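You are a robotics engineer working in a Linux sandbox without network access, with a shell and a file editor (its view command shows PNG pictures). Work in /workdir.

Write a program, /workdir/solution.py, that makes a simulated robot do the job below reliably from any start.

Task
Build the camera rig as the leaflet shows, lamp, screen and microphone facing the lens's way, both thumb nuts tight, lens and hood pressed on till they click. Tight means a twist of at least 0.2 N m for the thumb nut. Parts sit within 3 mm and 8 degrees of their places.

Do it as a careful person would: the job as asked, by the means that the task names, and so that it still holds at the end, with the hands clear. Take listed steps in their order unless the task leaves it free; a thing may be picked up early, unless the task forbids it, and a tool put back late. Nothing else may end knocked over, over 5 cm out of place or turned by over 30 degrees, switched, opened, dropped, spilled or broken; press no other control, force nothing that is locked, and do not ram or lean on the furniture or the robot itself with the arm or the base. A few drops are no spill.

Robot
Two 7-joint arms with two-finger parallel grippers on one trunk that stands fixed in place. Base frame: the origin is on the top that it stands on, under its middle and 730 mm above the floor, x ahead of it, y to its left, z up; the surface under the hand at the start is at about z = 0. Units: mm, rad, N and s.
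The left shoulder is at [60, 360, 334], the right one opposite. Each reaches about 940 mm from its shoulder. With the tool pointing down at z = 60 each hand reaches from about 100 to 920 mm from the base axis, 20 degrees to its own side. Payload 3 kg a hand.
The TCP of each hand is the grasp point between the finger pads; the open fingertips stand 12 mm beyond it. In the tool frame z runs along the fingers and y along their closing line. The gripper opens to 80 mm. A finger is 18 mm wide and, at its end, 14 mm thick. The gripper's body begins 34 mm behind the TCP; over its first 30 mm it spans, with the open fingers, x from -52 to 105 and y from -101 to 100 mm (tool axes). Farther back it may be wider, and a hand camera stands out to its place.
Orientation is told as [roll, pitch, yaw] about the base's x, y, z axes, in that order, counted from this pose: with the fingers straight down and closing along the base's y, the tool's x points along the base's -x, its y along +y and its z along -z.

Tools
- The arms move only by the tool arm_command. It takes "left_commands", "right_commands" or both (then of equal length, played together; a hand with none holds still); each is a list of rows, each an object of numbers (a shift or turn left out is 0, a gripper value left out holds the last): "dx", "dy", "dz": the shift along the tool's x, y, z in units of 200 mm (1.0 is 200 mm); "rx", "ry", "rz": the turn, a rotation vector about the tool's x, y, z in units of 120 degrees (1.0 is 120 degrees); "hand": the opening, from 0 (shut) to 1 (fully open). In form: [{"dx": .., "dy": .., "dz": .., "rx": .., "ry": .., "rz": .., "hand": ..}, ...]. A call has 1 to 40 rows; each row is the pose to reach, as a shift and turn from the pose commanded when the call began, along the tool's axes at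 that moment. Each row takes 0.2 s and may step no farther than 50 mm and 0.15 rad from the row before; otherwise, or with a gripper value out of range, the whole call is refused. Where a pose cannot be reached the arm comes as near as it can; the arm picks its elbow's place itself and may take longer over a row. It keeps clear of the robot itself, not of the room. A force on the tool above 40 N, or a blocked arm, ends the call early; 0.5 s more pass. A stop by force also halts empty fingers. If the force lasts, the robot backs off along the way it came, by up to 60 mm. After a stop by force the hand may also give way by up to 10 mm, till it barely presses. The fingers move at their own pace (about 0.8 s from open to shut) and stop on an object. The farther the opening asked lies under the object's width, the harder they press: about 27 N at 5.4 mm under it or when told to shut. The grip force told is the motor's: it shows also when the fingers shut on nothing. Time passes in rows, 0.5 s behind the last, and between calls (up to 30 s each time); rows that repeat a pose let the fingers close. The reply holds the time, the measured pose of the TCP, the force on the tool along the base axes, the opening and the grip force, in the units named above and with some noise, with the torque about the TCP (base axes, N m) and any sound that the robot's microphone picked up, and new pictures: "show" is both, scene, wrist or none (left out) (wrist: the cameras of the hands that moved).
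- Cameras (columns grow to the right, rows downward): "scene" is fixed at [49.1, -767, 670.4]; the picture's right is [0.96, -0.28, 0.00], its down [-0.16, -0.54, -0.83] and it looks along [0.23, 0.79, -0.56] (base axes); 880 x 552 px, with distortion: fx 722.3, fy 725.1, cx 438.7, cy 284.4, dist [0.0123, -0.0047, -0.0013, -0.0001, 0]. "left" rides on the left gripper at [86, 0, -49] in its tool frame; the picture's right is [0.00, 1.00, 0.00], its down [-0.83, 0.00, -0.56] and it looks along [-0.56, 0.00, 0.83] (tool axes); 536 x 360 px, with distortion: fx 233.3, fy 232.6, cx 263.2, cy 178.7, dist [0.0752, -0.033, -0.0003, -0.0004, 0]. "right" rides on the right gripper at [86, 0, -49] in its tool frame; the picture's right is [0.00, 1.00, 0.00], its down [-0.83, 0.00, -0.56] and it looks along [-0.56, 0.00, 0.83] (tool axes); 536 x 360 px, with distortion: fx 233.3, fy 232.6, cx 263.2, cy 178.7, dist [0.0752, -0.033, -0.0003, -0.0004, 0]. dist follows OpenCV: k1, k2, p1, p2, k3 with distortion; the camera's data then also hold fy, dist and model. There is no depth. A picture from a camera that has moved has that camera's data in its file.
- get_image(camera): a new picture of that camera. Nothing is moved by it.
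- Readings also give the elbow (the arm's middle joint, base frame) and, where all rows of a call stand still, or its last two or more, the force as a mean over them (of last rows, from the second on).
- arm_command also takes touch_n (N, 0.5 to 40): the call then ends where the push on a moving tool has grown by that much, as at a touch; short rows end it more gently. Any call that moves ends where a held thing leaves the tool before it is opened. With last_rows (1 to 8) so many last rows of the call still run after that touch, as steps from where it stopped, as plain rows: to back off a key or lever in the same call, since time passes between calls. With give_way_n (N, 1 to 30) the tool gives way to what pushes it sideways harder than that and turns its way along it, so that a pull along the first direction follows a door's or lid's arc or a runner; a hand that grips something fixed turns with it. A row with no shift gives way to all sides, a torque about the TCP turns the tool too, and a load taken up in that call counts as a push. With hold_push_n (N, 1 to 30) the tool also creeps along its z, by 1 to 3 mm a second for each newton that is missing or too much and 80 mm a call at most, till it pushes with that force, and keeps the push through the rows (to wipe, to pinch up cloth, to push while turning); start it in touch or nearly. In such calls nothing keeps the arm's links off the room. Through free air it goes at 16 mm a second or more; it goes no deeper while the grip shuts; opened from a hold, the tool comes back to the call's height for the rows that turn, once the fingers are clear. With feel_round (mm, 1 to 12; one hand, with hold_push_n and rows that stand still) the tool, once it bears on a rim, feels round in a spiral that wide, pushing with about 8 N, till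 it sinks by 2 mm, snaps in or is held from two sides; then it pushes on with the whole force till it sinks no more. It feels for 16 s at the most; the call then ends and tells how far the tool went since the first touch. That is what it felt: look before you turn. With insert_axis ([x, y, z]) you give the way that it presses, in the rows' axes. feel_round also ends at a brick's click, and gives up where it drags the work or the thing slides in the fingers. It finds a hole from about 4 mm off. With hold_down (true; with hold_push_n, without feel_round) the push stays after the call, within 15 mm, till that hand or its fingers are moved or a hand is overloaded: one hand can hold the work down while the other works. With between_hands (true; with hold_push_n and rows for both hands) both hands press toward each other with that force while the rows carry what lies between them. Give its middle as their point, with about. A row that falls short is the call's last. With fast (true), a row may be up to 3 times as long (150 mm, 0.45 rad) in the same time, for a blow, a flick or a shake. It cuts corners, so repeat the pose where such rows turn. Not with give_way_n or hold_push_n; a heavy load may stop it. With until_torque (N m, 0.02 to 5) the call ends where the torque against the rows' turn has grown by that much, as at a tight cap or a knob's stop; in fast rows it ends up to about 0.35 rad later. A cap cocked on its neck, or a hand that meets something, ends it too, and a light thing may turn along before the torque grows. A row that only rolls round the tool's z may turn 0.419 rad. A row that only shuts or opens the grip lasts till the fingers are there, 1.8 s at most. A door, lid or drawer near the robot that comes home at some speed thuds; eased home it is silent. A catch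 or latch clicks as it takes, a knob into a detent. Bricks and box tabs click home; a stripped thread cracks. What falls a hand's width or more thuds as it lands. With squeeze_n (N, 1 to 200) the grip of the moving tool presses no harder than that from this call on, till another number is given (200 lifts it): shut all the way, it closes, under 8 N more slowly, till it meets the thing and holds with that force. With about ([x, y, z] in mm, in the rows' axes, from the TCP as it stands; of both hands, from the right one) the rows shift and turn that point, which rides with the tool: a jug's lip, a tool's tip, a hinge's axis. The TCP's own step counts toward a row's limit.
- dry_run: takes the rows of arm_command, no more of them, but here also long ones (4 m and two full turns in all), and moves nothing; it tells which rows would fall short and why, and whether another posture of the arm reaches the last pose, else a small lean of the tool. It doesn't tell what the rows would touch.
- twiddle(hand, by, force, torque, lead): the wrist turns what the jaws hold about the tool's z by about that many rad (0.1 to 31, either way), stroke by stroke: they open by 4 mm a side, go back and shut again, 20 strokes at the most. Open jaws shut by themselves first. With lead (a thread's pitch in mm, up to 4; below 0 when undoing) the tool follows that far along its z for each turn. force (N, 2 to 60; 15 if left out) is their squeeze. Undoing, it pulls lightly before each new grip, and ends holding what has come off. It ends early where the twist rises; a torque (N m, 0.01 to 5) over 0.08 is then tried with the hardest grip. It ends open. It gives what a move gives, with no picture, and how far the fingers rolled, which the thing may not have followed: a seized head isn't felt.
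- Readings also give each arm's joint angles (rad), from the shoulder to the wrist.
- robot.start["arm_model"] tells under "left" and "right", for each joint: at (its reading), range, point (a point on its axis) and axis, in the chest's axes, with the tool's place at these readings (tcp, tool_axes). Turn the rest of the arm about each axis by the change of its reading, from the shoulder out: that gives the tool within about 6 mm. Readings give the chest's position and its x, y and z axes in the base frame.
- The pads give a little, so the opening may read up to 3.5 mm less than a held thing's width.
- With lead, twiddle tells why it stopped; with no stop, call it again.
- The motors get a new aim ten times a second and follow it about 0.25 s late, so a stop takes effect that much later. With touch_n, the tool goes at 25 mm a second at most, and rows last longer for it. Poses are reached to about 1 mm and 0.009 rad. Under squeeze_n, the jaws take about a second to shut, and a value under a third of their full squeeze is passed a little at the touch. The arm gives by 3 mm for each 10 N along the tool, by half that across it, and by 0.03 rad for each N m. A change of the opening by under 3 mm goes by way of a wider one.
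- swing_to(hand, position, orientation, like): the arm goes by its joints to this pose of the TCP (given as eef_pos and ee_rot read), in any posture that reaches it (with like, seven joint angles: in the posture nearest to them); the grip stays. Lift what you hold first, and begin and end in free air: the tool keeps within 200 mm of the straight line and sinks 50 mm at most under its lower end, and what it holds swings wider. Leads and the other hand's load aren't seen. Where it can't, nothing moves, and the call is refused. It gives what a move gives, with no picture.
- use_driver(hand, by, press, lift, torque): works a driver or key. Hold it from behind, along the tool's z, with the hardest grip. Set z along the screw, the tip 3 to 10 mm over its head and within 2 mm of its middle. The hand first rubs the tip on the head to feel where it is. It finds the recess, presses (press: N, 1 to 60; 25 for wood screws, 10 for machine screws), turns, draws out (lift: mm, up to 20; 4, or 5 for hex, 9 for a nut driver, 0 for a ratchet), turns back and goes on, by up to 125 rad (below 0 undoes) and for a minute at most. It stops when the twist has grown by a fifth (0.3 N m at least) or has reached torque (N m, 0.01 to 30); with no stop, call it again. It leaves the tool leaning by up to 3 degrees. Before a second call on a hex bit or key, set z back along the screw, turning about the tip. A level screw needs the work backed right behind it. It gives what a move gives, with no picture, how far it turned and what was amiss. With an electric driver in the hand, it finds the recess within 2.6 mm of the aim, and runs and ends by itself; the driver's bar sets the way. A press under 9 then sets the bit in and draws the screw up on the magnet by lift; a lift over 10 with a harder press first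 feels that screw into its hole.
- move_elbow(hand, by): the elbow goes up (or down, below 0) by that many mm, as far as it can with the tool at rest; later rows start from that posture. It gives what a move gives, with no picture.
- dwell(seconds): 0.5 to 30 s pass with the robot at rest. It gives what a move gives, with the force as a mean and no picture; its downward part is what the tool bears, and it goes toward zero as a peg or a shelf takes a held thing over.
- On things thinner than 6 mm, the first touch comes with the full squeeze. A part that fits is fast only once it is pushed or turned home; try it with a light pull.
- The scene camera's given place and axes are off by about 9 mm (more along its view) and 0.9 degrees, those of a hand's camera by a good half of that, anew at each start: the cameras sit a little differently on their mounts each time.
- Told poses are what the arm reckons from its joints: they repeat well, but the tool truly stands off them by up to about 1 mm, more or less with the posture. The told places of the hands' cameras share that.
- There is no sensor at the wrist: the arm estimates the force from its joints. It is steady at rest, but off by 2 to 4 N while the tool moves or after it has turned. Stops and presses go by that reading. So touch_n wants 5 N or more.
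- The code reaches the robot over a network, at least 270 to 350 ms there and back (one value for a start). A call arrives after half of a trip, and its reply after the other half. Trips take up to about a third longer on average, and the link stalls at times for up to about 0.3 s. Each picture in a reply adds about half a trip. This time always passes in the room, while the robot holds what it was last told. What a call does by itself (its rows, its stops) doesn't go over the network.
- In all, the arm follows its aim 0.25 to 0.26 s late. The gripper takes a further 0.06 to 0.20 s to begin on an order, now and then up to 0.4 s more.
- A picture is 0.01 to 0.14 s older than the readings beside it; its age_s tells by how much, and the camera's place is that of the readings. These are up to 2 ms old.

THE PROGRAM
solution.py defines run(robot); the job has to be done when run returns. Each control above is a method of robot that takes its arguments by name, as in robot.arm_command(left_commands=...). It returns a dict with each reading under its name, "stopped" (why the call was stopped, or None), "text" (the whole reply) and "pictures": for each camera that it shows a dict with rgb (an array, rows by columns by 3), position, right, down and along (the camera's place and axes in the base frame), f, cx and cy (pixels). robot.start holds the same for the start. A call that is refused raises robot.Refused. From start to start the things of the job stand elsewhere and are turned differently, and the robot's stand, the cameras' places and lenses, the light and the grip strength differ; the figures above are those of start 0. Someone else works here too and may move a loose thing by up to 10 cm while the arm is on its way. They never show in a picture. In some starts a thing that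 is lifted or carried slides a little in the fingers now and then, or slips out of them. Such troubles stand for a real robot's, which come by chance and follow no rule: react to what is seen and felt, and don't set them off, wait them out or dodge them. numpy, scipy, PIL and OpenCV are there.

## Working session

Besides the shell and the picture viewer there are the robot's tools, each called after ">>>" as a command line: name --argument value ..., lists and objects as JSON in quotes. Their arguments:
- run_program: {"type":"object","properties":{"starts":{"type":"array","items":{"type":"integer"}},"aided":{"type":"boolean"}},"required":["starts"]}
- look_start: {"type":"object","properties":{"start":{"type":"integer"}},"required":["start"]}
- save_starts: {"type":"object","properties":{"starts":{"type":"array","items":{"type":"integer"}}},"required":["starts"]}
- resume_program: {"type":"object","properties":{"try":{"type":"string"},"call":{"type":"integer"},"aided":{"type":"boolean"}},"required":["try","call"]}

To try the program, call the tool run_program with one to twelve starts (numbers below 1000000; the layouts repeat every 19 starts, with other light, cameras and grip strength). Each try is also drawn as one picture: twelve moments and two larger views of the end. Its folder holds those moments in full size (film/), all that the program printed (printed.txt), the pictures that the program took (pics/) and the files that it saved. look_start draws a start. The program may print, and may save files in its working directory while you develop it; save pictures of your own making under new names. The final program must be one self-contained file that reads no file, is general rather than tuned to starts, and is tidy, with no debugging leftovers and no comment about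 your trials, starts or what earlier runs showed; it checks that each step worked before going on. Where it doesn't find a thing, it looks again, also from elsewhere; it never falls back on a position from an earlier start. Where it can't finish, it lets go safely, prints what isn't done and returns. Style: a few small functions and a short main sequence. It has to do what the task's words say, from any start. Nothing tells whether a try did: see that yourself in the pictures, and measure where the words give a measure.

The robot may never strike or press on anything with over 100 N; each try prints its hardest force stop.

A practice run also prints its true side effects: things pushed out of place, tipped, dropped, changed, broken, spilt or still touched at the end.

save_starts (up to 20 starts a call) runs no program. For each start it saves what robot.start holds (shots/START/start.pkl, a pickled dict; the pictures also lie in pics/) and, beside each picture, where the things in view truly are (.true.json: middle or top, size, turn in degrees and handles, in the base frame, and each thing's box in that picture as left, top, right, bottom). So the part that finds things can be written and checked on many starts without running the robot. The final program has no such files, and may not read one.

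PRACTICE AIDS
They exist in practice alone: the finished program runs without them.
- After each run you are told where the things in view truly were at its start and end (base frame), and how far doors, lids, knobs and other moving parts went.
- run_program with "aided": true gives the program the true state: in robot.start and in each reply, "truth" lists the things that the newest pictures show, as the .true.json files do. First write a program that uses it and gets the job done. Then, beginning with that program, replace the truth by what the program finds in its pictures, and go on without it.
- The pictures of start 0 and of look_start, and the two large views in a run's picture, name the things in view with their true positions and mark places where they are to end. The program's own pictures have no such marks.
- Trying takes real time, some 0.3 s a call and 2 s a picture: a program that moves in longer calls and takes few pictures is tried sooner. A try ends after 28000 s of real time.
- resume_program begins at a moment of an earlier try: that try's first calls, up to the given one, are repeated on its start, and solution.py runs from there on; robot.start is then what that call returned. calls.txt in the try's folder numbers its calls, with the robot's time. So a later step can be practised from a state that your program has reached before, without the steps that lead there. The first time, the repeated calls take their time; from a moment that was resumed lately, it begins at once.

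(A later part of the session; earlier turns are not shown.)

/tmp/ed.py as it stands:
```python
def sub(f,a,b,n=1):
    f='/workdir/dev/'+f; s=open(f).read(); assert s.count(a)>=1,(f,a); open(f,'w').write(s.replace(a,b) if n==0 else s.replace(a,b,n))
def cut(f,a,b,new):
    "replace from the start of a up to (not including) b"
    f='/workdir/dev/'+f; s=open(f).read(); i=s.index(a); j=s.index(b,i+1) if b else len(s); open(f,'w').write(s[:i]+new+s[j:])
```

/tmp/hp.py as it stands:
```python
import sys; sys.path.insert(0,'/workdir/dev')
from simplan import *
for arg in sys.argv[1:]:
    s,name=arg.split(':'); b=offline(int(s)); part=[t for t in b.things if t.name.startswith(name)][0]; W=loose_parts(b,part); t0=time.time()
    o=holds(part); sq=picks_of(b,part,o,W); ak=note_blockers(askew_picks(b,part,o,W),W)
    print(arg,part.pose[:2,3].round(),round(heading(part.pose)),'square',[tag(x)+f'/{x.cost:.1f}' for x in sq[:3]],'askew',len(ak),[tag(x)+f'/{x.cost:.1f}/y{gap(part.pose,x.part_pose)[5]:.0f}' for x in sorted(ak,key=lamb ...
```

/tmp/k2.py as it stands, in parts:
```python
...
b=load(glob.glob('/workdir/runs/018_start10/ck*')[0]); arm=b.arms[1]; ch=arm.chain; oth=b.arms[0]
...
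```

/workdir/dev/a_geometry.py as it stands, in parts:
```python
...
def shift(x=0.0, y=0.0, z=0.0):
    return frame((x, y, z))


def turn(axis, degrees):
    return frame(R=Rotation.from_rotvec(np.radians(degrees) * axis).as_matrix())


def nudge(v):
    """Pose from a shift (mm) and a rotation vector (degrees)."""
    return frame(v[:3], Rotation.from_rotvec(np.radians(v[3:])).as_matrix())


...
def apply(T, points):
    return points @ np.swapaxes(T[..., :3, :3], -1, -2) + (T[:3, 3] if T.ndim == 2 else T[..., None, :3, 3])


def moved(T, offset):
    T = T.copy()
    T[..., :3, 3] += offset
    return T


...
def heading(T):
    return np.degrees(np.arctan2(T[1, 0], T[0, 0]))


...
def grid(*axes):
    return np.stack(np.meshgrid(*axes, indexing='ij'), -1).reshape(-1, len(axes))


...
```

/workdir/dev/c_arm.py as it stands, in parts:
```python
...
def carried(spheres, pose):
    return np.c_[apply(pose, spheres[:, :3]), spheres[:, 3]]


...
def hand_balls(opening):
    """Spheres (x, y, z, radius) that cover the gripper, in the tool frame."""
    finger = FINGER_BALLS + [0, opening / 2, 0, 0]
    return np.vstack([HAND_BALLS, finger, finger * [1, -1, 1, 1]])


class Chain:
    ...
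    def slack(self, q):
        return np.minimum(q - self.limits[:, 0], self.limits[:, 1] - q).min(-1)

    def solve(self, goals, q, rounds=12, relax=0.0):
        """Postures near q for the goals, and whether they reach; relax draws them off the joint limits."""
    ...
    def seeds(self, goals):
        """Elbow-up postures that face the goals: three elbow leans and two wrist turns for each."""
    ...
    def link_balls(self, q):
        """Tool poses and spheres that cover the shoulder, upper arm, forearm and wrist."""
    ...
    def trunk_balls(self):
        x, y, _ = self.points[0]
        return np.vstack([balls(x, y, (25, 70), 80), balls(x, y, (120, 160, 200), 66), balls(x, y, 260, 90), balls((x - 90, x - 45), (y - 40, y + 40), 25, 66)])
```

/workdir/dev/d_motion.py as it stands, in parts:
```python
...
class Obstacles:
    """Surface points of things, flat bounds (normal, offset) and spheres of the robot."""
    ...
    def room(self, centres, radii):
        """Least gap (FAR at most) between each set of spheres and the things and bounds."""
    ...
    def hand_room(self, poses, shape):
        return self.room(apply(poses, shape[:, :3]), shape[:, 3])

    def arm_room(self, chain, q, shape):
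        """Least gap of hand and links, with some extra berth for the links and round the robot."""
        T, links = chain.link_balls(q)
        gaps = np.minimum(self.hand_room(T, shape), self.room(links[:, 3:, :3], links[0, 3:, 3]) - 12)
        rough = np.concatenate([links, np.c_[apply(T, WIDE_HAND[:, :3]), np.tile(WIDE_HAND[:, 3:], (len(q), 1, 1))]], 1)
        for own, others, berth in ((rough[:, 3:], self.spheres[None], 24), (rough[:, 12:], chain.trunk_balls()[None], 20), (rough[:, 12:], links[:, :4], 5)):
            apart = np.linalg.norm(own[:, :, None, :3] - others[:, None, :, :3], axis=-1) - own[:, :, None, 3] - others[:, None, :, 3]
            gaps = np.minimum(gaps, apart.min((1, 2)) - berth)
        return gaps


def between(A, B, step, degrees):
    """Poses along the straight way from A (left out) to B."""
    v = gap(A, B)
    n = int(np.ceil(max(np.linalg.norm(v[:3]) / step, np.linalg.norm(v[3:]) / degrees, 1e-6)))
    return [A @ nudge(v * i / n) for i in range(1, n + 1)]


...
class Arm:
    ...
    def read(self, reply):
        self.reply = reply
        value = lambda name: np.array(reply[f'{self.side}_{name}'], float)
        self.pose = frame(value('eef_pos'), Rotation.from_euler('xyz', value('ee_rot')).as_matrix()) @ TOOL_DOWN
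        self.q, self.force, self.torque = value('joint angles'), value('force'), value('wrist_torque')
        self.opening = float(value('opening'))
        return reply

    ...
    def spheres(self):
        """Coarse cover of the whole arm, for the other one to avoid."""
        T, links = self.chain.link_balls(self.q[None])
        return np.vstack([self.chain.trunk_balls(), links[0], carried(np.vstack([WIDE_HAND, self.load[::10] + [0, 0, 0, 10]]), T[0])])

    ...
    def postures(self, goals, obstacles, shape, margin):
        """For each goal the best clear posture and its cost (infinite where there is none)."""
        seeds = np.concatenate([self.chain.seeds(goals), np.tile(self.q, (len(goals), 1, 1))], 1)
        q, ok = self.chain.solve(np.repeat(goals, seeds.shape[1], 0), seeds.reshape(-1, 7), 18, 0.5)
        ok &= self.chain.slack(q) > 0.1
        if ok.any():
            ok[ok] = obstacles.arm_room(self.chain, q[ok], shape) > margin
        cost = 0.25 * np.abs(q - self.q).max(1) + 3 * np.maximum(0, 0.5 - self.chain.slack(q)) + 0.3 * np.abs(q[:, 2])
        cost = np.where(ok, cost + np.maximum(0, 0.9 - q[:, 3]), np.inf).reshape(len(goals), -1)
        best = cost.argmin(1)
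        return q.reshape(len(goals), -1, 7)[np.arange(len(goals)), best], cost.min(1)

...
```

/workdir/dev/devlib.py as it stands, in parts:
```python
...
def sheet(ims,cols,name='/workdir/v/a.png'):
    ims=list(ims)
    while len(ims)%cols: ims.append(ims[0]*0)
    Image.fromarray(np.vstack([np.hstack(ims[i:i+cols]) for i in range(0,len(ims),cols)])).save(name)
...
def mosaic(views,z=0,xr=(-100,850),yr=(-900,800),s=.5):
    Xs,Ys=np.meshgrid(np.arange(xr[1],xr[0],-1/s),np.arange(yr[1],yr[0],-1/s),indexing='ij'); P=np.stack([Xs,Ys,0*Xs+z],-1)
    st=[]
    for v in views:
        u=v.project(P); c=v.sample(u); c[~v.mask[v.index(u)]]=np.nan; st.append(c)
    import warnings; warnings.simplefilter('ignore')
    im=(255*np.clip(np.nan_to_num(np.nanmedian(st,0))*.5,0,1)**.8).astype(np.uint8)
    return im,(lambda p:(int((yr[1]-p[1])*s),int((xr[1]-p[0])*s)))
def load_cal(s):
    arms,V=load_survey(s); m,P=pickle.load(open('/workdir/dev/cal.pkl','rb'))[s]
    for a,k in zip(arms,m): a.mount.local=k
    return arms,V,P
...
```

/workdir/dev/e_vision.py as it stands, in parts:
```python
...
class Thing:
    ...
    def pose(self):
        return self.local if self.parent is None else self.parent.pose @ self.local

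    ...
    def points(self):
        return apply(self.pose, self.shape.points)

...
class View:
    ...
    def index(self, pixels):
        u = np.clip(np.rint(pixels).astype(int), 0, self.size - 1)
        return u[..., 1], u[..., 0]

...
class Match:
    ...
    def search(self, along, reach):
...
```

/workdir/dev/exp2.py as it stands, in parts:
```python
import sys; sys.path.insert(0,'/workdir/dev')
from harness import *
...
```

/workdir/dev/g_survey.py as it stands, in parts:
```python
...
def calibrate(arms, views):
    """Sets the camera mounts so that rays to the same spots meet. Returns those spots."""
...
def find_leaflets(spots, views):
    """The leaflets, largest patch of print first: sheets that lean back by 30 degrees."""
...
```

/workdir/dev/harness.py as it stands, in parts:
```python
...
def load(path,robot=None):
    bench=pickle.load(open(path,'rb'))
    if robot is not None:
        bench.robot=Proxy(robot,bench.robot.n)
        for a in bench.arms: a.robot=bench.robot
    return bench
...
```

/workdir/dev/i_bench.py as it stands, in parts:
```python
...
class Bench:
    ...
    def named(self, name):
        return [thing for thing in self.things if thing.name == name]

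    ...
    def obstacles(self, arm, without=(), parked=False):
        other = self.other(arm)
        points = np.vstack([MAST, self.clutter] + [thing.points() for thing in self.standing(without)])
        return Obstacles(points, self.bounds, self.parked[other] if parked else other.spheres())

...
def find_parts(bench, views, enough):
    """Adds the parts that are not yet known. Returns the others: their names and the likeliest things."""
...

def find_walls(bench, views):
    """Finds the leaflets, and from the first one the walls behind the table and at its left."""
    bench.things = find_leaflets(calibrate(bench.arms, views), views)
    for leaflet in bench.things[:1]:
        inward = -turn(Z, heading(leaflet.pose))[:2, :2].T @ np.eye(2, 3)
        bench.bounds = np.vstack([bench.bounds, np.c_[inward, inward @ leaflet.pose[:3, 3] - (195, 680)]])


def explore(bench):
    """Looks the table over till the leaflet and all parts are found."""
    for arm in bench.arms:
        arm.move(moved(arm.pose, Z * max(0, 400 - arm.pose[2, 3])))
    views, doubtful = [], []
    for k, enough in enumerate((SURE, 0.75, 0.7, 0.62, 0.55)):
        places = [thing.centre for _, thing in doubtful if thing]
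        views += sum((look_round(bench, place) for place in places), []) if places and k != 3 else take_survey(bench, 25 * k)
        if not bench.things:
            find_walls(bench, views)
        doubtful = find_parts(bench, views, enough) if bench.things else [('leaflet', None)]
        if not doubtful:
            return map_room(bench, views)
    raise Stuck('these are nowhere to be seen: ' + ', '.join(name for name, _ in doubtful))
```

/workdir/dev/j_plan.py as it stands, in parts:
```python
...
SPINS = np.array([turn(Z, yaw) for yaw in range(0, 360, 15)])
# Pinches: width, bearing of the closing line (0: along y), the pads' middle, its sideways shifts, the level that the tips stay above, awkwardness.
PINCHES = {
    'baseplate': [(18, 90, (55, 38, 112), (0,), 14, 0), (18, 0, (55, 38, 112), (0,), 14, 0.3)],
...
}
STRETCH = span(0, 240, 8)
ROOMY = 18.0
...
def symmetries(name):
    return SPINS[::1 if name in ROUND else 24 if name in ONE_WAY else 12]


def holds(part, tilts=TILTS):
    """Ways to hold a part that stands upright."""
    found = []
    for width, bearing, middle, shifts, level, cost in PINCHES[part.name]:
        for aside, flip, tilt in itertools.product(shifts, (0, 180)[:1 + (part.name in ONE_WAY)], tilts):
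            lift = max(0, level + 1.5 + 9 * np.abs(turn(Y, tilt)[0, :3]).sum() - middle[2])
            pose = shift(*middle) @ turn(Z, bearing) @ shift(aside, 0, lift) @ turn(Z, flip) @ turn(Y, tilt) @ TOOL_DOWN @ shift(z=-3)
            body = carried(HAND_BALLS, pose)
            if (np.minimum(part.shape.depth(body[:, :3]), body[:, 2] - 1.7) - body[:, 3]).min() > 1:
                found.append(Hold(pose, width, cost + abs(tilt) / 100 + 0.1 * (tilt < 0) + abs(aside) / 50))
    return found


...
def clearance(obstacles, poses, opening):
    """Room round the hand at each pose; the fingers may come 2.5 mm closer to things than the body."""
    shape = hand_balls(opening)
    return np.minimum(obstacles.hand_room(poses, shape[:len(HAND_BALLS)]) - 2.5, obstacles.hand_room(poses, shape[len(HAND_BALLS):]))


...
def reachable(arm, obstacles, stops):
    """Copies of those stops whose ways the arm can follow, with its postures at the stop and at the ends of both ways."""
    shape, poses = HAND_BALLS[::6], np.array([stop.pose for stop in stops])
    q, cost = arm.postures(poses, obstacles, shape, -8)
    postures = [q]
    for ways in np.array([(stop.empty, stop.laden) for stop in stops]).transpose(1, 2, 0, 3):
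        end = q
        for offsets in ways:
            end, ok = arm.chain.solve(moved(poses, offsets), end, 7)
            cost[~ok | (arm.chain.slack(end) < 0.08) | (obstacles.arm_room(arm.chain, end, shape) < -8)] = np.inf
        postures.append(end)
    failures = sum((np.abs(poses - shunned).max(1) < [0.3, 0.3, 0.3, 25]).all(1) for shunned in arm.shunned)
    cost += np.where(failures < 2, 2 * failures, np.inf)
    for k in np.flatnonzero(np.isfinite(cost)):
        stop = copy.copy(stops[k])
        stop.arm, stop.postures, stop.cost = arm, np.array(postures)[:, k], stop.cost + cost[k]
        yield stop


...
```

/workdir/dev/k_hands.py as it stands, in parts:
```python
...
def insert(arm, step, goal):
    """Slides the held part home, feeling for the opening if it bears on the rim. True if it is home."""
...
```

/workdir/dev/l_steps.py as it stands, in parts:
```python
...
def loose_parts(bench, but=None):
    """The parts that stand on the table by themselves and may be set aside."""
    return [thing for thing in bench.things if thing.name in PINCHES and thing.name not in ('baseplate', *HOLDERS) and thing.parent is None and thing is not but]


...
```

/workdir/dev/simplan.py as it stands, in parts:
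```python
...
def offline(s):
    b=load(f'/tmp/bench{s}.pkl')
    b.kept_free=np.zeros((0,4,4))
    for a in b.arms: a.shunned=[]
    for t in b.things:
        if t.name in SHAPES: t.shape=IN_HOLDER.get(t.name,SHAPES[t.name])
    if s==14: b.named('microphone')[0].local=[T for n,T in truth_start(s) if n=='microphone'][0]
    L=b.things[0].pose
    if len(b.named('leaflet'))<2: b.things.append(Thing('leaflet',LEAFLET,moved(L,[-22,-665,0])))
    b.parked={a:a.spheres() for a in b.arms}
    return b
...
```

```bash
cd /workdir/dev; cat top.py; cat > /tmp/hp2.py <<'E'
import sys; sys.path.insert(0,'/workdir/dev')
from simplan import *
import j_plan
rng=np.random.default_rng(0)
for arg in sys.argv[1:]:
    s,name=arg.split(':'); b=offline(int(s)); part=[t for t in b.things if t.name.startswith(name)][0]; W=loose_parts(b)
    ob=b.obstacles(b.arms[0],[part,*W],parked=True); G=[];H=[]; itself=Obstacles(part.points(),b.bounds,None); cnt=np.zeros(3,int)
    for h in holds(part):
      for yaw in (0,-25,25,-45,45,-60,60):
        piv=shift(*h.pose[:2,3]); op=min(80,h.width+(55 if yaw else 14))
        for P in part.pose@symmetries(part.name)@piv@turn(Z,yaw)@inv(piv):
            T=P@h.pose; cnt[0]+=1
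            if clearance(ob,T[None],op)[0]<.2: continue
            cnt[1]+=1
            if yaw and clearance(itself,T[None],op)[0]<2: continue
            cnt[2]+=1; G.append(T); H.append((yaw,h.width,round(np.degrees(np.arcsin(h.pose[2,0]))),h.pose[:2,3].round()))
    G=np.array(G); print(arg,cnt,'leaflet',b.things[0].pose[:2,3].round(),b.bounds[1:].round(2).tolist())
    for arm in b.arms if len(G) else ():
        o=b.obstacles(arm,[part,*W],parked=True); q,ok=arm.chain.solve(np.repeat(G,6,0),arm.chain.seeds(G).reshape(-1,7),24,.5); ok&=arm.chain.slack(q)>.05; idx=np.flatnonzero(ok)
        if not len(idx): print('  ',arm.side,'no ik'); continue
        q=q[idx]; T,links=arm.chain.link_balls(q); shape=HAND_BALLS[::6]
        rough=np.concatenate([links,np.c_[apply(T,WIDE_HAND[:,:3]),np.tile(WIDE_HAND[:,3:],(len(q),1,1))]],1)
        g=[o.hand_room(T,shape),o.room(links[:,3:,:3],links[0,3:,3])-12]
        for own,oth,be in ((rough[:,3:],o.spheres[None],24),(rough[:,12:],arm.chain.trunk_balls()[None],20),(rough[:,12:],links[:,:4],5)):
            g.append((np.linalg.norm(own[:,:,None,:3]-oth[:,None,:,:3],axis=-1)-own[:,:,None,3]-oth[:,None,:,3]).min((1,2))-be)
        g=np.array(g).T; seen=set()
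        for k in np.argsort(-g.min(1)):
            if idx[k]//6 in seen or len(seen)>3: continue
            seen.add(idx[k]//6); print('  ',arm.side,H[idx[k]//6],'hand,links,other,trunk,self',g[k].round(),f'slack {arm.chain.slack(q[k]):.2f} q4 {q[k,3]:.2f}')
E
python /tmp/hp2.py 15:bridge 11:micro 10:micro 15:micro
```

```text
from harness import *
from devlib import *
def top(bench,s=.6,xr=(-60,780),yr=(-850,750)):
    im=np.full((int((xr[1]-xr[0])*s),int((yr[1]-yr[0])*s),3),200,np.uint8); px=lambda p:(int((yr[1]-p[1])*s),int((xr[1]-p[0])*s))
    C=bench.clutter
    for p in C[np.argsort(C[:,2])]: cv2.circle(im,px(p),1,(255,max(0,int(255-p[2]*1.75)),0),-1)
    for t in bench.things:
        for so in t.shape.solids:
            h=cv2.convexHull(np.array([px(p) for p in apply(t.pose,so.hull)])); cv2.fillConvexPoly(im,h,tuple(float(c) for c in COLOURS[so.colour]*160)); cv2.polylines(im,[h],True,(0,0,0))
    for t in bench.things:
        if t.name=='baseplate': cv2.line(im,px(t.pose[:3,3]),px(apply(t.pose,np.array([0,-120,0.]))),(255,0,0),2)
    for y in(360,-360): cv2.circle(im,px((60,y)),int(80*s),(0,0,0))
    return im
if __name__=='__main__':
    sheet([top(load(f)) for f in sys.argv[1:]],2 if len(sys.argv)>2 else 1)
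15:bridge [700 490 110] leaflet [519. 271.] [[-1.0, 0.09, -0.0, -686.15], [-0.09, -1.0, -0.0, -997.79]]
   left (-45, 12, 48, array([-24.,   2.])) hand,links,other,trunk,self [ 22.  18. 522.   2.  51.] slack 0.11 q4 2.92
   left (-60, 12, 48, array([-24.,   2.])) hand,links,other,trunk,self [ 22.  18. 523.   1.  40.] slack 0.13 q4 2.90
   left (0, 36, 0, array([ 0., -0.])) hand,links,other,trunk,self [ 30.  16. 446. -12.  24.] slack 0.10 q4 2.94
   left (0, 36, 12, array([19.,  0.])) hand,links,other,trunk,self [ 30.  18. 477. -33.  10.] slack 0.05 q4 2.97
   right (60, 12, 36, array([-24.,  -2.])) hand,links,other,trunk,self [ 30.  -8. -26. 398. 375.] slack 0.59 q4 1.17
   right (0, 36, -24, array([-44.,  -0.])) hand,links,other,trunk,self [ 30. -16. -61. 451. 410.] slack 0.36 q4 0.70
   right (0, 36, 24, array([-44.,   0.])) hand,links,other,trunk,self [ 24. -15. -63. 449. 410.] slack 0.37 q4 0.70
   right (60, 12, 24, array([-24.,  -1.])) hand,links,other,trunk,self [ 30.  -7. -63. 406. 379.] slack 0.56 q4 1.14
11:micro [189  46  35] leaflet [472. -57.] [[-1.0, -0.0, -0.0, -667.11], [0.0, -1.0, -0.0, -621.02]]
   left (45, 19, 36, array([ 0., 24.])) hand,links,other,trunk,self [  8.  13.  14. 380. 359.] slack 0.65 q4 1.23
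   left (60, 19, -12, array([ 0., 23.])) hand,links,other,trunk,self [ 11.  18.  -1. 396. 367.] slack 0.61 q4 1.29
   left (45, 19, 48, array([ 0., 24.])) hand,links,other,trunk,self [  7. -16.  44. 379. 360.] slack 0.61 q4 1.21
   left (-25, 19, -12, array([ 0., 21.])) hand,links,other,trunk,self [ 17.  18. -24. 381. 358.] slack 0.71 q4 1.35
   right (45, 19, 36, array([ 0., 24.])) hand,links,other,trunk,self [  8.  18. 437.  35.  63.] slack 0.09 q4 2.94
   right (45, 19, 48, array([ 0., 24.])) hand,links,other,trunk,self [  7.  18. 444.  48.  91.] slack 0.24 q4 2.80
   right (-45, 19, 0, array([ 0., 22.])) hand,links,other,trunk,self [ 18.  18. 422. -11.  34.] slack 0.10 q4 2.93
   right (-25, 19, -12, array([ 0., 21.])) hand,links,other,trunk,self [ 17.  18. 498. -20.  37.] slack 0.09 q4 2.95
10:micro [189 161 137] leaflet [532. -66.] [[-1.0, 0.0, -0.0, -727.02], [-0.0, -1.0, -0.0, -614.23]]
   left (0, 19, 48, array([-0., -2.])) hand,links,other,trunk,self [ 15.  18.  -9. 333. 325.] slack 0.74 q4 1.49
   left (-25, 19, -24, array([-0., -1.])) hand,links,other,trunk,self [  9.  18. -19. 404. 375.] slack 0.63 q4 1.31
   left (-45, 19, 36, array([-0., -2.])) hand,links,other,trunk,self [ 13.  18. -22. 427. 394.] slack 0.50 q4 0.92
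   left (-45, 19, -24, array([-0., -1.])) hand,links,other,trunk,self [ 21.  18. -24. 428. 392.] slack 0.56 q4 1.10
   right (0, 19, 48, array([-0., -2.])) hand,links,other,trunk,self [ 15.  18. 401.  -5.  55.] slack 0.07 q4 2.96
   right (-60, 19, 0, array([-0., -0.])) hand,links,other,trunk,self [ 30.  18. 428. -31.  25.] slack 0.08 q4 2.96
   right (25, 19, 48, array([-0., -2.])) hand,links,other,trunk,self [ 25.  18. 396. -42. -30.] slack 0.06 q4 2.98
   right (-45, 19, 36, array([-0., -2.])) hand,links,other,trunk,self [ 13.  18. 296. -18. -49.] slack 0.06 q4 2.97
15:micro [189   1   1] leaflet [519. 271.] [[-1.0, 0.09, -0.0, -686.15], [-0.09, -1.0, -0.0, -997.79]]
   left (60, 19, 0, array([0., 0.])) hand,links,other,trunk,self [ 15.  -6. 282. 343. 325.] slack 0.85 q4 1.63
   right (60, 19, 0, array([0., 0.])) hand,links,other,trunk,self [ 15.  -0. 385. 319. 306.] slack 0.92 q4 1.76
```

```bash
cd /workdir/dev; cat > /tmp/k4.py <<'E'
exec(open('/tmp/k2.py').read().split("rows=[]")[0]); rows=[]
for d in D:
    m=re.search(r'\(row (\d+): ([^;]*); short by ([\d.]+)',d['text'])
    k=int(m[1])-1; q=d['q'][None]; P=d['poses']
    end=P[k]@nudge(gap(P[k],P[k-1])*min(float(m[3])/10,1.5))
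    for T in between(d['T'],P[0],10,5)+P[1:k]+[end]: q,ok=ch.solve(T[None],q,4)
    T,links=ch.link_balls(q); ap=lambda a,b:(np.linalg.norm(a[:,None,:3]-b[None,:,:3],axis=-1)-a[:,None,3]-b[None,:,3]).min()
    W=carried(WIDE_HAND,T[0]); Hh=carried(hand_balls(30),T[0]); tr=ch.trunk_balls()
    if d['own']: rows.append((m[2][-22:],f"r{np.linalg.norm(end[:2,3]-ch.points[0][:2]):.0f} q4 {q[0,3]:.2f} sl {ch.slack(q)[0]:.2f} wide {ap(W,tr):.0f} hand {ap(Hh,tr):.0f} wrist {ap(links[0,12:],tr):.0f} self {ap(W,links[0,:4]):.0f} {ap(links[0,12:],links[0,:4]):.0f}"))
for r in sorted(rows): print(*r)
print(ch.limits)
E
python /tmp/k4.py; python top.py /tmp/bench15.pkl /tmp/bench10.pkl /tmp/bench11.pkl /tmp/bench2.pkl
```

```text
 meet the robot's body r126 q4 3.01 sl 0.03 wide 4 hand 19 wrist 36 self 109 32
 meet the robot's body r129 q4 3.01 sl 0.03 wide 6 hand 23 wrist 33 self 111 22
 meet the robot's body r132 q4 2.97 sl 0.07 wide 10 hand 25 wrist 41 self 122 49
 meet the robot's body r135 q4 2.94 sl 0.09 wide 20 hand 34 wrist 61 self 118 52
 meet the robot's body r161 q4 2.96 sl 0.08 wide 13 hand 22 wrist 32 self 130 27
 meet the robot's body r177 q4 3.01 sl 0.03 wide 61 hand 75 wrist 60 self 153 57
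 meet the robot's body r190 q4 2.99 sl 0.04 wide -2 hand 12 wrist 8 self 129 13
 meet the robot's body r191 q4 2.95 sl 0.09 wide -4 hand 12 wrist 9 self 153 24
 meet the robot's body r197 q4 2.98 sl 0.06 wide -7 hand 12 wrist -1 self 130 -2
 meet the robot's body r199 q4 3.01 sl 0.03 wide 20 hand 37 wrist -13 self 94 -41
 meet the robot's body r202 q4 2.95 sl 0.09 wide 7 hand 22 wrist 15 self 154 25
(1 is at the shoulder) r110 q4 3.01 sl 0.03 wide 52 hand 66 wrist 55 self 177 43
(1 is at the shoulder) r124 q4 3.01 sl 0.03 wide 41 hand 56 wrist 52 self 159 21
(1 is at the shoulder) r132 q4 2.97 sl 0.07 wide 19 hand 35 wrist 21 self 115 -51
(1 is at the shoulder) r132 q4 3.01 sl 0.03 wide 31 hand 46 wrist 52 self 166 38
(1 is at the shoulder) r166 q4 3.01 sl 0.03 wide 82 hand 92 wrist 22 self 157 23
(1 is at the shoulder) r167 q4 3.01 sl 0.03 wide 80 hand 93 wrist 21 self 184 22
(1 is at the shoulder) r167 q4 3.01 sl 0.03 wide 86 hand 99 wrist 24 self 177 16
(1 is at the shoulder) r169 q4 3.01 sl 0.03 wide 41 hand 54 wrist -15 self 122 -64
(1 is at the shoulder) r170 q4 3.01 sl 0.03 wide 95 hand 100 wrist 37 self 161 26
(1 is at the shoulder) r171 q4 3.01 sl 0.03 wide 118 hand 130 wrist 47 self 180 24
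(1 is at the shoulder) r179 q4 3.01 sl 0.03 wide 113 hand 127 wrist 61 self 134 -11
(1 is at the shoulder) r181 q4 3.01 sl 0.03 wide 91 hand 105 wrist 35 self 121 -40
(1 is at the shoulder) r201 q4 3.01 sl 0.03 wide 13 hand 29 wrist -7 self 149 -1
(1 is at the shoulder) r201 q4 3.01 sl 0.03 wide 30 hand 44 wrist -1 self 166 2
(1 is at the shoulder) r201 q4 3.01 sl 0.03 wide 99 hand 113 wrist 62 self 191 55
[[-2.86  2.86]
 [-1.73  1.73]
 [-2.86  2.86]
 [ 0.1   3.04]
 [-2.86  2.86]
 [-0.58  3.12]
 [-3.65  2.08]]
```

View /workdir/v/a.png

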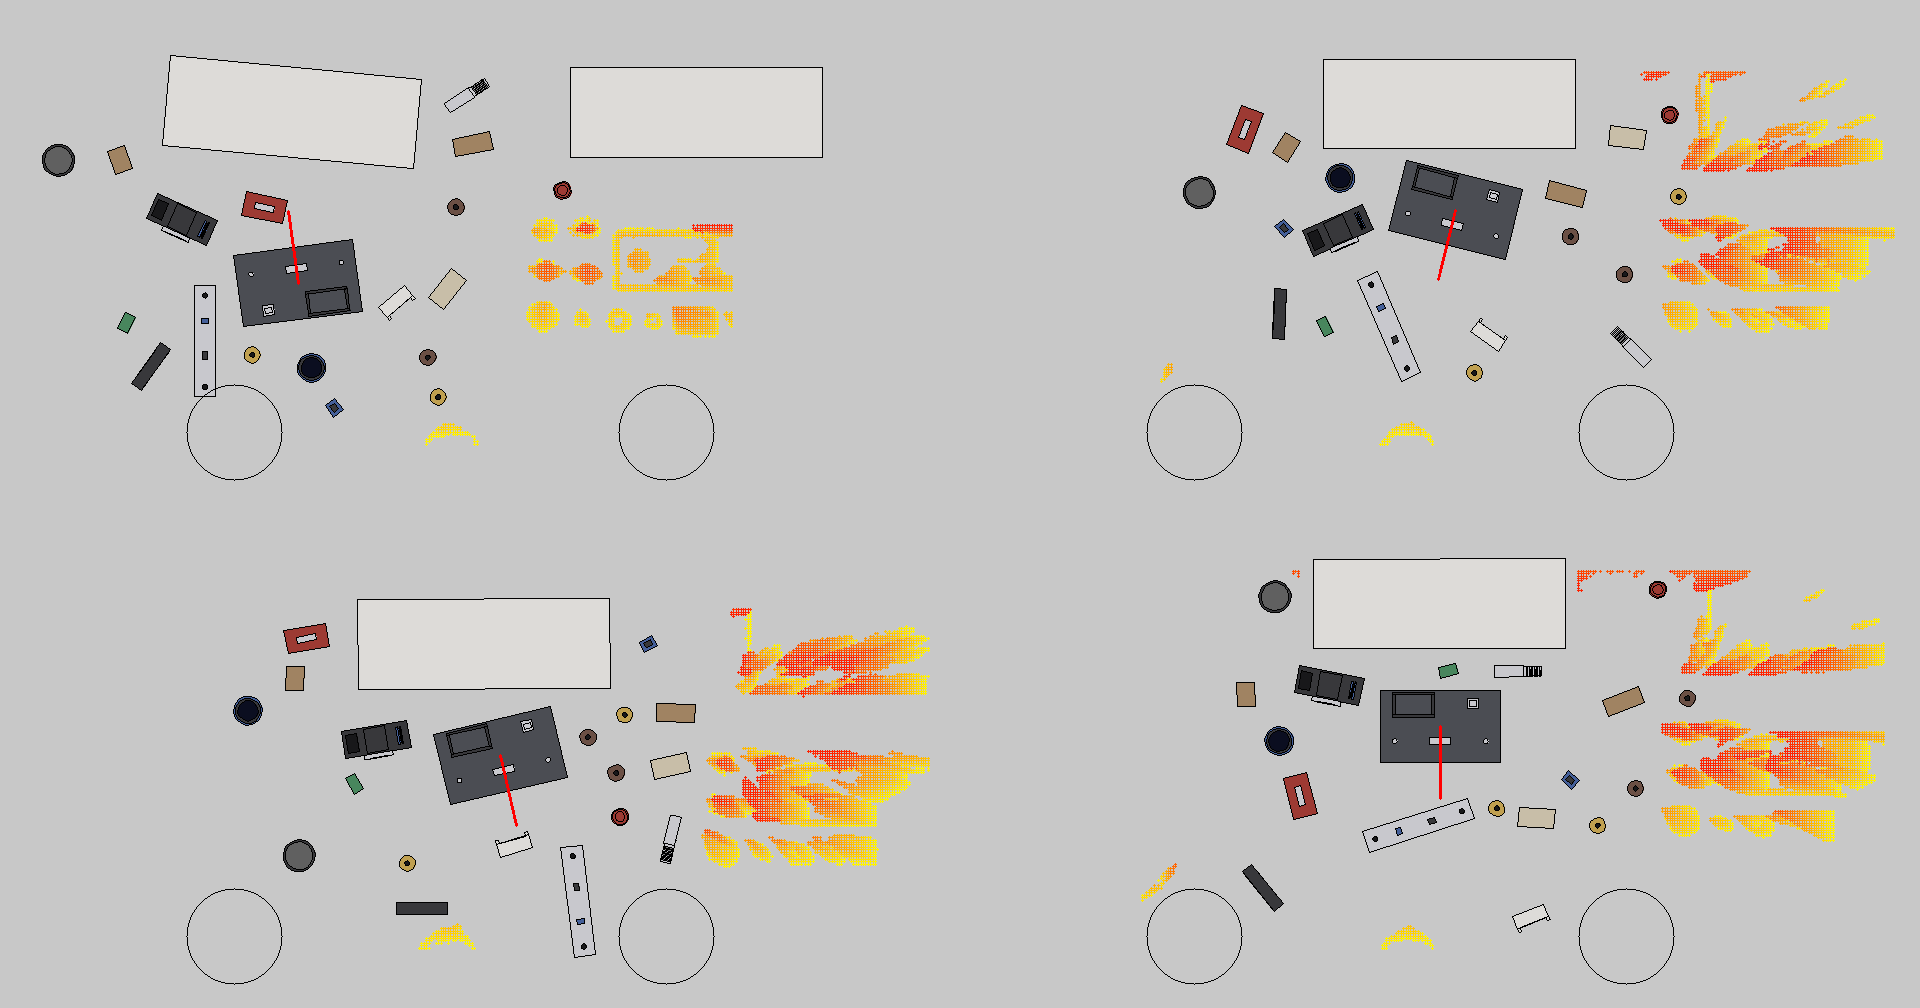

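```bash
cd /workdir/dev; python - <<'E'
import sys,re; sys.path.insert(0,'/tmp')
from ed import *
s=open('j_plan.py').read(); i=s.index('PINCHES = {'); j=s.index('STRETCH =')
body=s[i:j]
body=re.sub(r'\(([\d.]+), 90, \(',r'(\1, BY_X, (',body); body=re.sub(r'\(([\d.]+), 0, \(',r'(\1, BY_Y, (',body)
body=body.replace("'microphone': [(19, BY_X, (0, 0, 25), (0, 22), 0, 0)],","""'microphone': [(19, BY_X, (0, 0, 25), (0, 22), 0, 0)] + [(width, BY_X @ turn(X, roll), (0, 0, 25.5), (aside,), 0, 1)
                                                              for width, aside in ((19, 22), (17, -24)) for roll in (0, -24, 24)],""")
s=s[:i]+body+s[j:]
s=s.replace("# Pinches: width, bearing of the closing line (0: along y),","BY_X, BY_Y = turn(Z, 90), np.eye(4)\n# Pinches: width, lie of the closing line,")
s=s.replace("for width, bearing, middle,","for width, lie, middle,").replace("shift(*middle) @ turn(Z, bearing) @","shift(*middle) @ lie @")
s=s.replace("(arm.chain.slack(end) < 0.08)","(arm.chain.slack(end) < 0.05)")
open('j_plan.py','w').write(s)
sub('d_motion.py','self.spheres[None], 24), (rough[:, 12:], chain.trunk_balls()[None], 20), (rough[:, 12:], links[:, :4], 5))','self.spheres[None], 22), (rough[:, 12:], chain.trunk_balls()[None], 8), (rough[:, 12:], links[:, :4], -20))')
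cut('d_motion.py','        ok &= self.chain.slack(q) > 0.1','        best = cost.argmin(1)','''        slack, room = self.chain.slack(q), np.full(len(q), -np.inf)
        ok &= slack > 0.06
        if ok.any():
            room[ok] = obstacles.arm_room(self.chain, q[ok], shape)
        cost = 0.25 * np.abs(q - self.q).max(1) + 3 * np.maximum(0, 0.5 - slack) + 0.3 * np.abs(q[:, 2]) + np.maximum(0, 0.9 - q[:, 3])
        cost = np.where(room > margin, cost + np.maximum(0, 6 - room) / 10, np.inf).reshape(len(goals), -1)
''')
E
sed -n 1,30p j_plan.py | grep -n "micro" ; python /tmp/hp.py 15:bridge 2:monitor 11:micro 10:micro 15:micro
```

```text
23:    'microphone': [(19, BY_X, (0, 0, 25), (0, 22), 0, 0)] + [(width, BY_X @ turn(X, roll), (0, 0, 25.5), (aside,), 0, 1)
15:bridge [211. 408.] 0 square [] askew 0 [] 7s
2:monitor [140. 245.] -141 square [] askew 9 ['rw20t-24/1.3/y45', 'rw20t60/1.7/y-45', 'rw20t48/1.7/y-45', 'lw20t60/1.8/y-45', 'rw20t-24/1.9/y45'] 2s
11:micro [ 225. -369.] -103 square ['lw17t-22/2.7', 'lw17t-11/3.1'] askew 4 ['lw19t36/2.8/y45', 'lw19t36/3.2/y45', 'rw19t48/5.6/y45', 'rw19t48/6.0/y45'] 2s
10:micro [ 199. -371.] 135 square ['lw19t48/2.4', 'lw17t-36/2.8', 'lw17t-24/2.3'] askew 1 ['lw17t-24/3.2/y-45'] 2s
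15:micro [619. -25.] 33 square [] askew 0 [] 0s
```

```bash
cd /workdir/dev; python /tmp/hp2.py 15:micro & python simplan.py 15; wait; cat > /tmp/m15.py <<'E'
import sys; sys.path.insert(0,'/workdir/dev')
from simplan import *
b=offline(15); part=b.named('microphone')[0]; W=loose_parts(b)
ob=b.obstacles(b.arms[0],[part,*W],parked=True); R=[]
for h in holds(part):
    T=part.pose@h.pose; S=carried(hand_balls(h.width+14),T)
    R.append((clearance(ob,T[None],h.width+14)[0],((S[:,:3]@b.bounds[:,:3].T-b.bounds[:,3])-S[:,3:]).min(0).round(),(ob.tree.query(S[:,:3])[0]-S[:,3]).min().round(),h.width,h.pose[:3,2].round(2),h.pose[:3,3].round()))
for r in sorted(R,key=lambda r:-r[0])[:6]: print(r)
print([ (t.pose[:2,3].round(),heading(t.pose)) for t in b.named('leaflet')])
E
python /tmp/m15.py
```

```text
15:micro [763   1   1] leaflet [519. 271.] [[-1.0, 0.09, -0.0, -686.15], [-0.09, -1.0, -0.0, -997.79]]
   left (60, 19, 0, array([0., 0.])) hand,links,other,trunk,self [ 15.  -6. 282. 343. 325.] slack 0.85 q4 1.63
   right (60, 19, 0, array([0., 0.])) hand,links,other,trunk,self [ 15.  -0. 385. 319. 306.] slack 0.92 q4 1.76
15 [308. 253.] 97 74s **ROOM no hand gets at the bridge bar** (13s) **bridge bar: no hand gets at the bridge bar** **thumb nut: no hand gets at the thumb nut** nut spin room 2 **hood: the rig has no room for the hood** **microphone: no hand gets at the microphone** windscr:lw29t36/2.3 [monitor:lw20t60 ASKEW ->[180. 641.]] monitor:lw20t-36/1.9
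(np.float64(-9.343414823812168), array([ 16.,  -7., 873.]), np.float64(-1.0), 19, array([ 0.,  0., -1.]), array([ 0., 22., 28.]))
(np.float64(-9.343414823812168), array([ 16.,  -7., 873.]), np.float64(-1.0), 19, array([ 0.,  0., -1.]), array([ 0., 22., 28.]))
(np.float64(-10.545384488155815), array([  4.,  -3., 905.]), np.float64(-8.0), 19, array([ 0.37,  0.41, -0.83]), array([-1., 21., 28.]))
(np.float64(-10.545384488155843), array([  4.,   0., 905.]), np.float64(-8.0), 19, array([ 0.37,  0.41, -0.83]), array([-1., 21., 28.]))
(np.float64(-11.074135919905416), array([  5.,  -9., 918.]), np.float64(-1.0), 17, array([ 0.4 , -0.21, -0.89]), array([ -1., -23.,  28.]))
(np.float64(-11.074135919905416), array([  5.,  -9., 893.]), np.float64(-1.0), 17, array([ 0.4 , -0.21, -0.89]), array([ -1., -23.,  28.]))
[(array([519., 271.]), np.float64(-5.330065390867287)), (array([ 518., -411.]), np.float64(-0.03839818971674464))]
```

>>> look_start --start 15

```text
clock: 0.0
left_eef_pos: [325.7, 458.0, 352.9]
left_ee_rot: [0.0, 0.0, 0.0]
left_force: [0.0, 0.0, 0.0]
left_wrist_torque: [0.0, 0.0, 0.0]
left_opening: 80.0
left_gripper_force: 0.0
left_joint angles: [-0.288, -0.899, -0.056, 2.77, -0.045, 1.271, -0.309]
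left_elbow: [-130.0, 309.0, 595.3]
right_eef_pos: [555.2, 72.1, 343.5]
right_ee_rot: [0.0, 0.0, 0.002]
right_force: [0.0, 0.0, 0.0]
right_wrist_torque: [0.0, 0.0, 0.0]
right_opening: 80.0
right_gripper_force: 0.1
right_joint angles: [0.656, 0.33, 0.072, 1.595, -0.024, 1.216, 0.731]
right_elbow: [199.0, -245.0, 605.9]
chest position: [-0.0, -0.0, 334.0]
chest axes: [[1.0, 0.0004, 0.0], [-0.0004, 1.0, 0.0], [0.0, 0.0, 1.0]]
pictures: runs/019_start15/pics/000_scene.png, runs/019_start15/pics/000_right.png, runs/019_start15/pics/000_left.png
```

View /workdir/runs/019_start15/pics/000_scene.png

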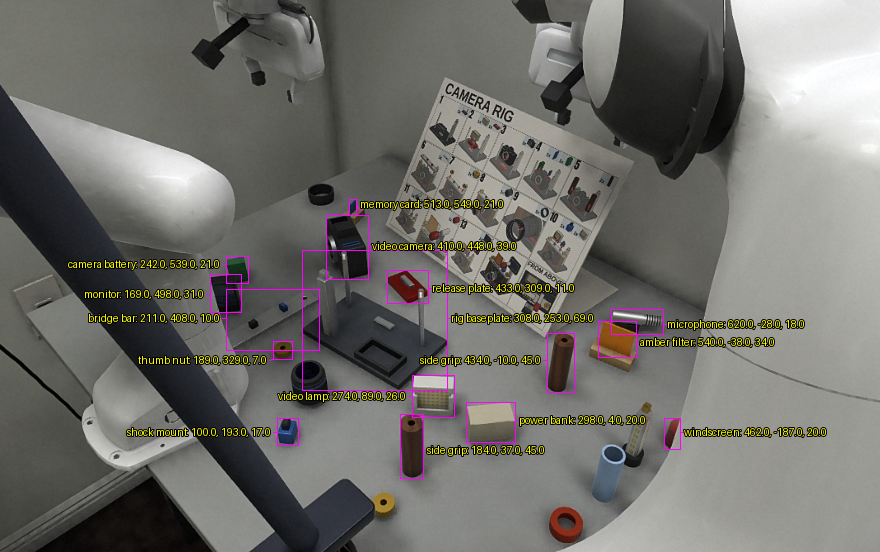

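View /workdir/runs/019_start15/pics/000_right.png

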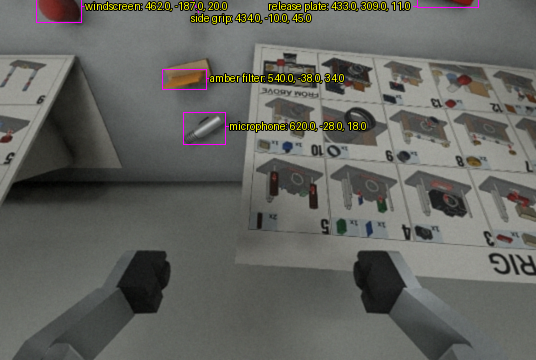

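```bash
cd /workdir/dev; cat > /tmp/wl.py <<'E'
import sys; sys.path.insert(0,'/workdir/dev')
from harness import *
from devlib import *
from m_main import *
ims=[]
for s in range(19):
    b=load(f'/tmp/bench{s}.pkl'); print(s,[(t.pose[:2,3].round().tolist(),round(heading(t.pose),1)) for t in b.named('leaflet')])
for s in map(int,sys.argv[1:]):
    b=load(f'/tmp/bench{s}.pkl'); arms,V,P=load_cal(s); im,px=mosaic(V,xr=(300,850),s=.55); im=np.ascontiguousarray(im)
    for t in b.named('leaflet'):
        cv2.line(im,px(apply(t.pose,np.array([0,-210,0.]))),px(apply(t.pose,np.array([0,210,0.]))),(255,0,0))
    L=b.named('leaflet')[0].pose
    for y in range(-900,800,40): cv2.circle(im,px((L[0,3]+195,y)),1,(0,255,0),-1)
    cv2.putText(im,str(s),(3,14),0,.5,(255,0,0),1); ims.append(im)
sheet(ims,1)
E
python /tmp/wl.py 15 0 5
```

```text
0 [([540.0, 52.0], np.float64(0.0))]
1 [([539.0, -49.0], np.float64(0.0))]
2 [([539.0, -50.0], np.float64(0.1))]
3 [([535.0, 60.0], np.float64(-0.3))]
4 [([539.0, 50.0], np.float64(-0.1))]
5 [([539.0, 1.0], np.float64(0.1))]
6 [([539.0, 49.0], np.float64(-0.2))]
7 [([539.0, -49.0], np.float64(0.0))]
8 [([489.0, -27.0], np.float64(0.2))]
9 [([539.0, -50.0], np.float64(0.1))]
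10 [([532.0, -66.0], np.float64(-0.0))]
11 [([472.0, -57.0], np.float64(0.2))]
12 [([521.0, 18.0], np.float64(-1.9))]
13 [([539.0, -49.0], np.float64(0.1))]
14 [([539.0, -49.0], np.float64(0.1))]
15 [([519.0, 271.0], np.float64(-5.3)), ([518.0, -411.0], np.float64(-0.0))]
16 [([517.0, 38.0], np.float64(0.1))]
17 [([521.0, 53.0], np.float64(-0.9))]
18 [([539.0, 50.0], np.float64(-0.1))]
```

View /workdir/v/a.png

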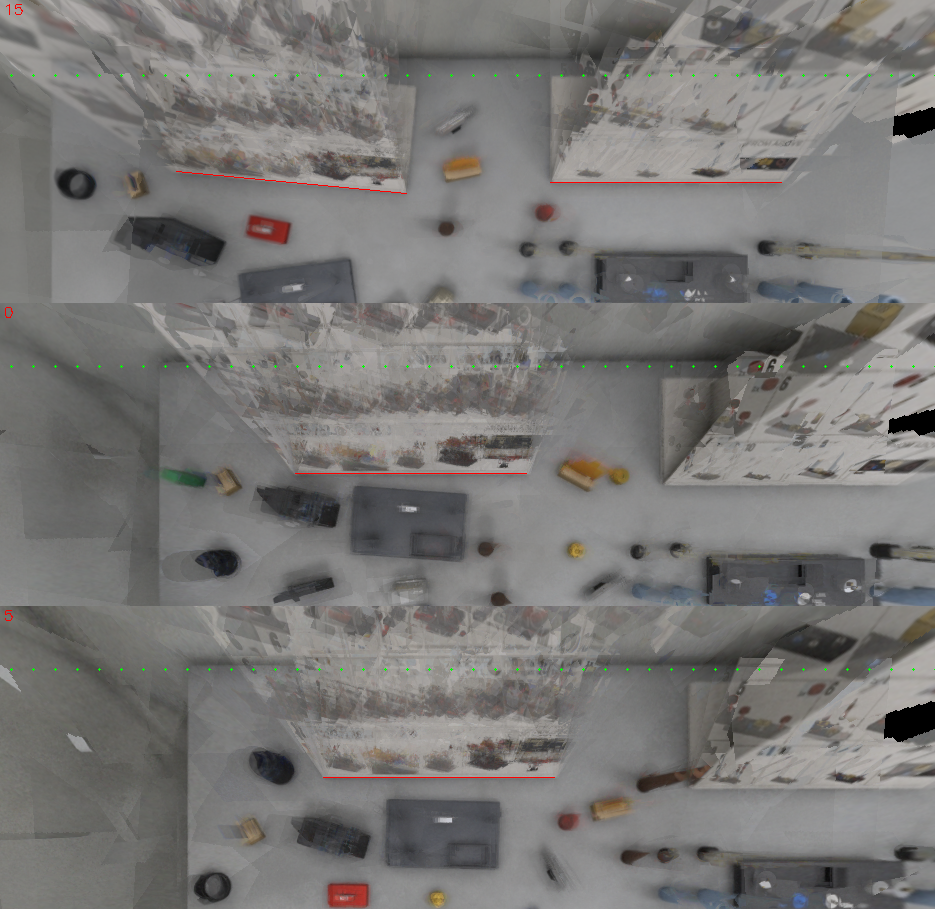

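```bash
cd /workdir/dev; python - <<'E'
import sys,re; sys.path.insert(0,'/tmp')
from ed import *
cut('i_bench.py','def find_walls','def explore','''def note_walls(bench):
    """Takes the walls to be right behind the leaflets' stands, and some way to the left of the first leaflet."""
    feet = [shift(*leaflet.pose[:2, 3]) @ turn(Z, heading(leaflet.pose)) for leaflet in bench.named('leaflet')]
    back = apply(np.array(feet), grid((195,), (-210, 210), (0,)))[..., 0].max()
    bench.bounds = np.array([bench.bounds[0], [*-X, -back], [*-Y, -feet[0][1, 3] - 670]])


''')
sub('i_bench.py','''        if not bench.things:
            find_walls(bench, views)
        doubtful = find_parts(bench, views, enough) if bench.things else [('leaflet', None)]
''','''        bench.things = bench.things or find_leaflets(calibrate(bench.arms, views), views)
        doubtful = [('leaflet', None)]
        if bench.things:
            note_walls(bench)
            doubtful = find_parts(bench, views, enough)
''')
sub('simplan.py',"moved(L,[-22,-665,0])))","shift(518,L[1,3]-665)@turn(Y,30)))\n    note_walls(b)")
E
python /tmp/hp.py 15:micro; python /tmp/wl.py 8 11 10 >/dev/null
```

```text
15:micro [619. -25.] 33 square ['lw17t-11/2.7', 'lw17t-0/2.4', 'lw17t-0/1.5'] askew 11 ['rw19t-0/0.6/y25', 'rw19t-12/0.9/y25', 'rw17t12/1.4/y25', 'rw19t-12/1.4/y25', 'rw17t-0/1.4/y45'] 1s
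```

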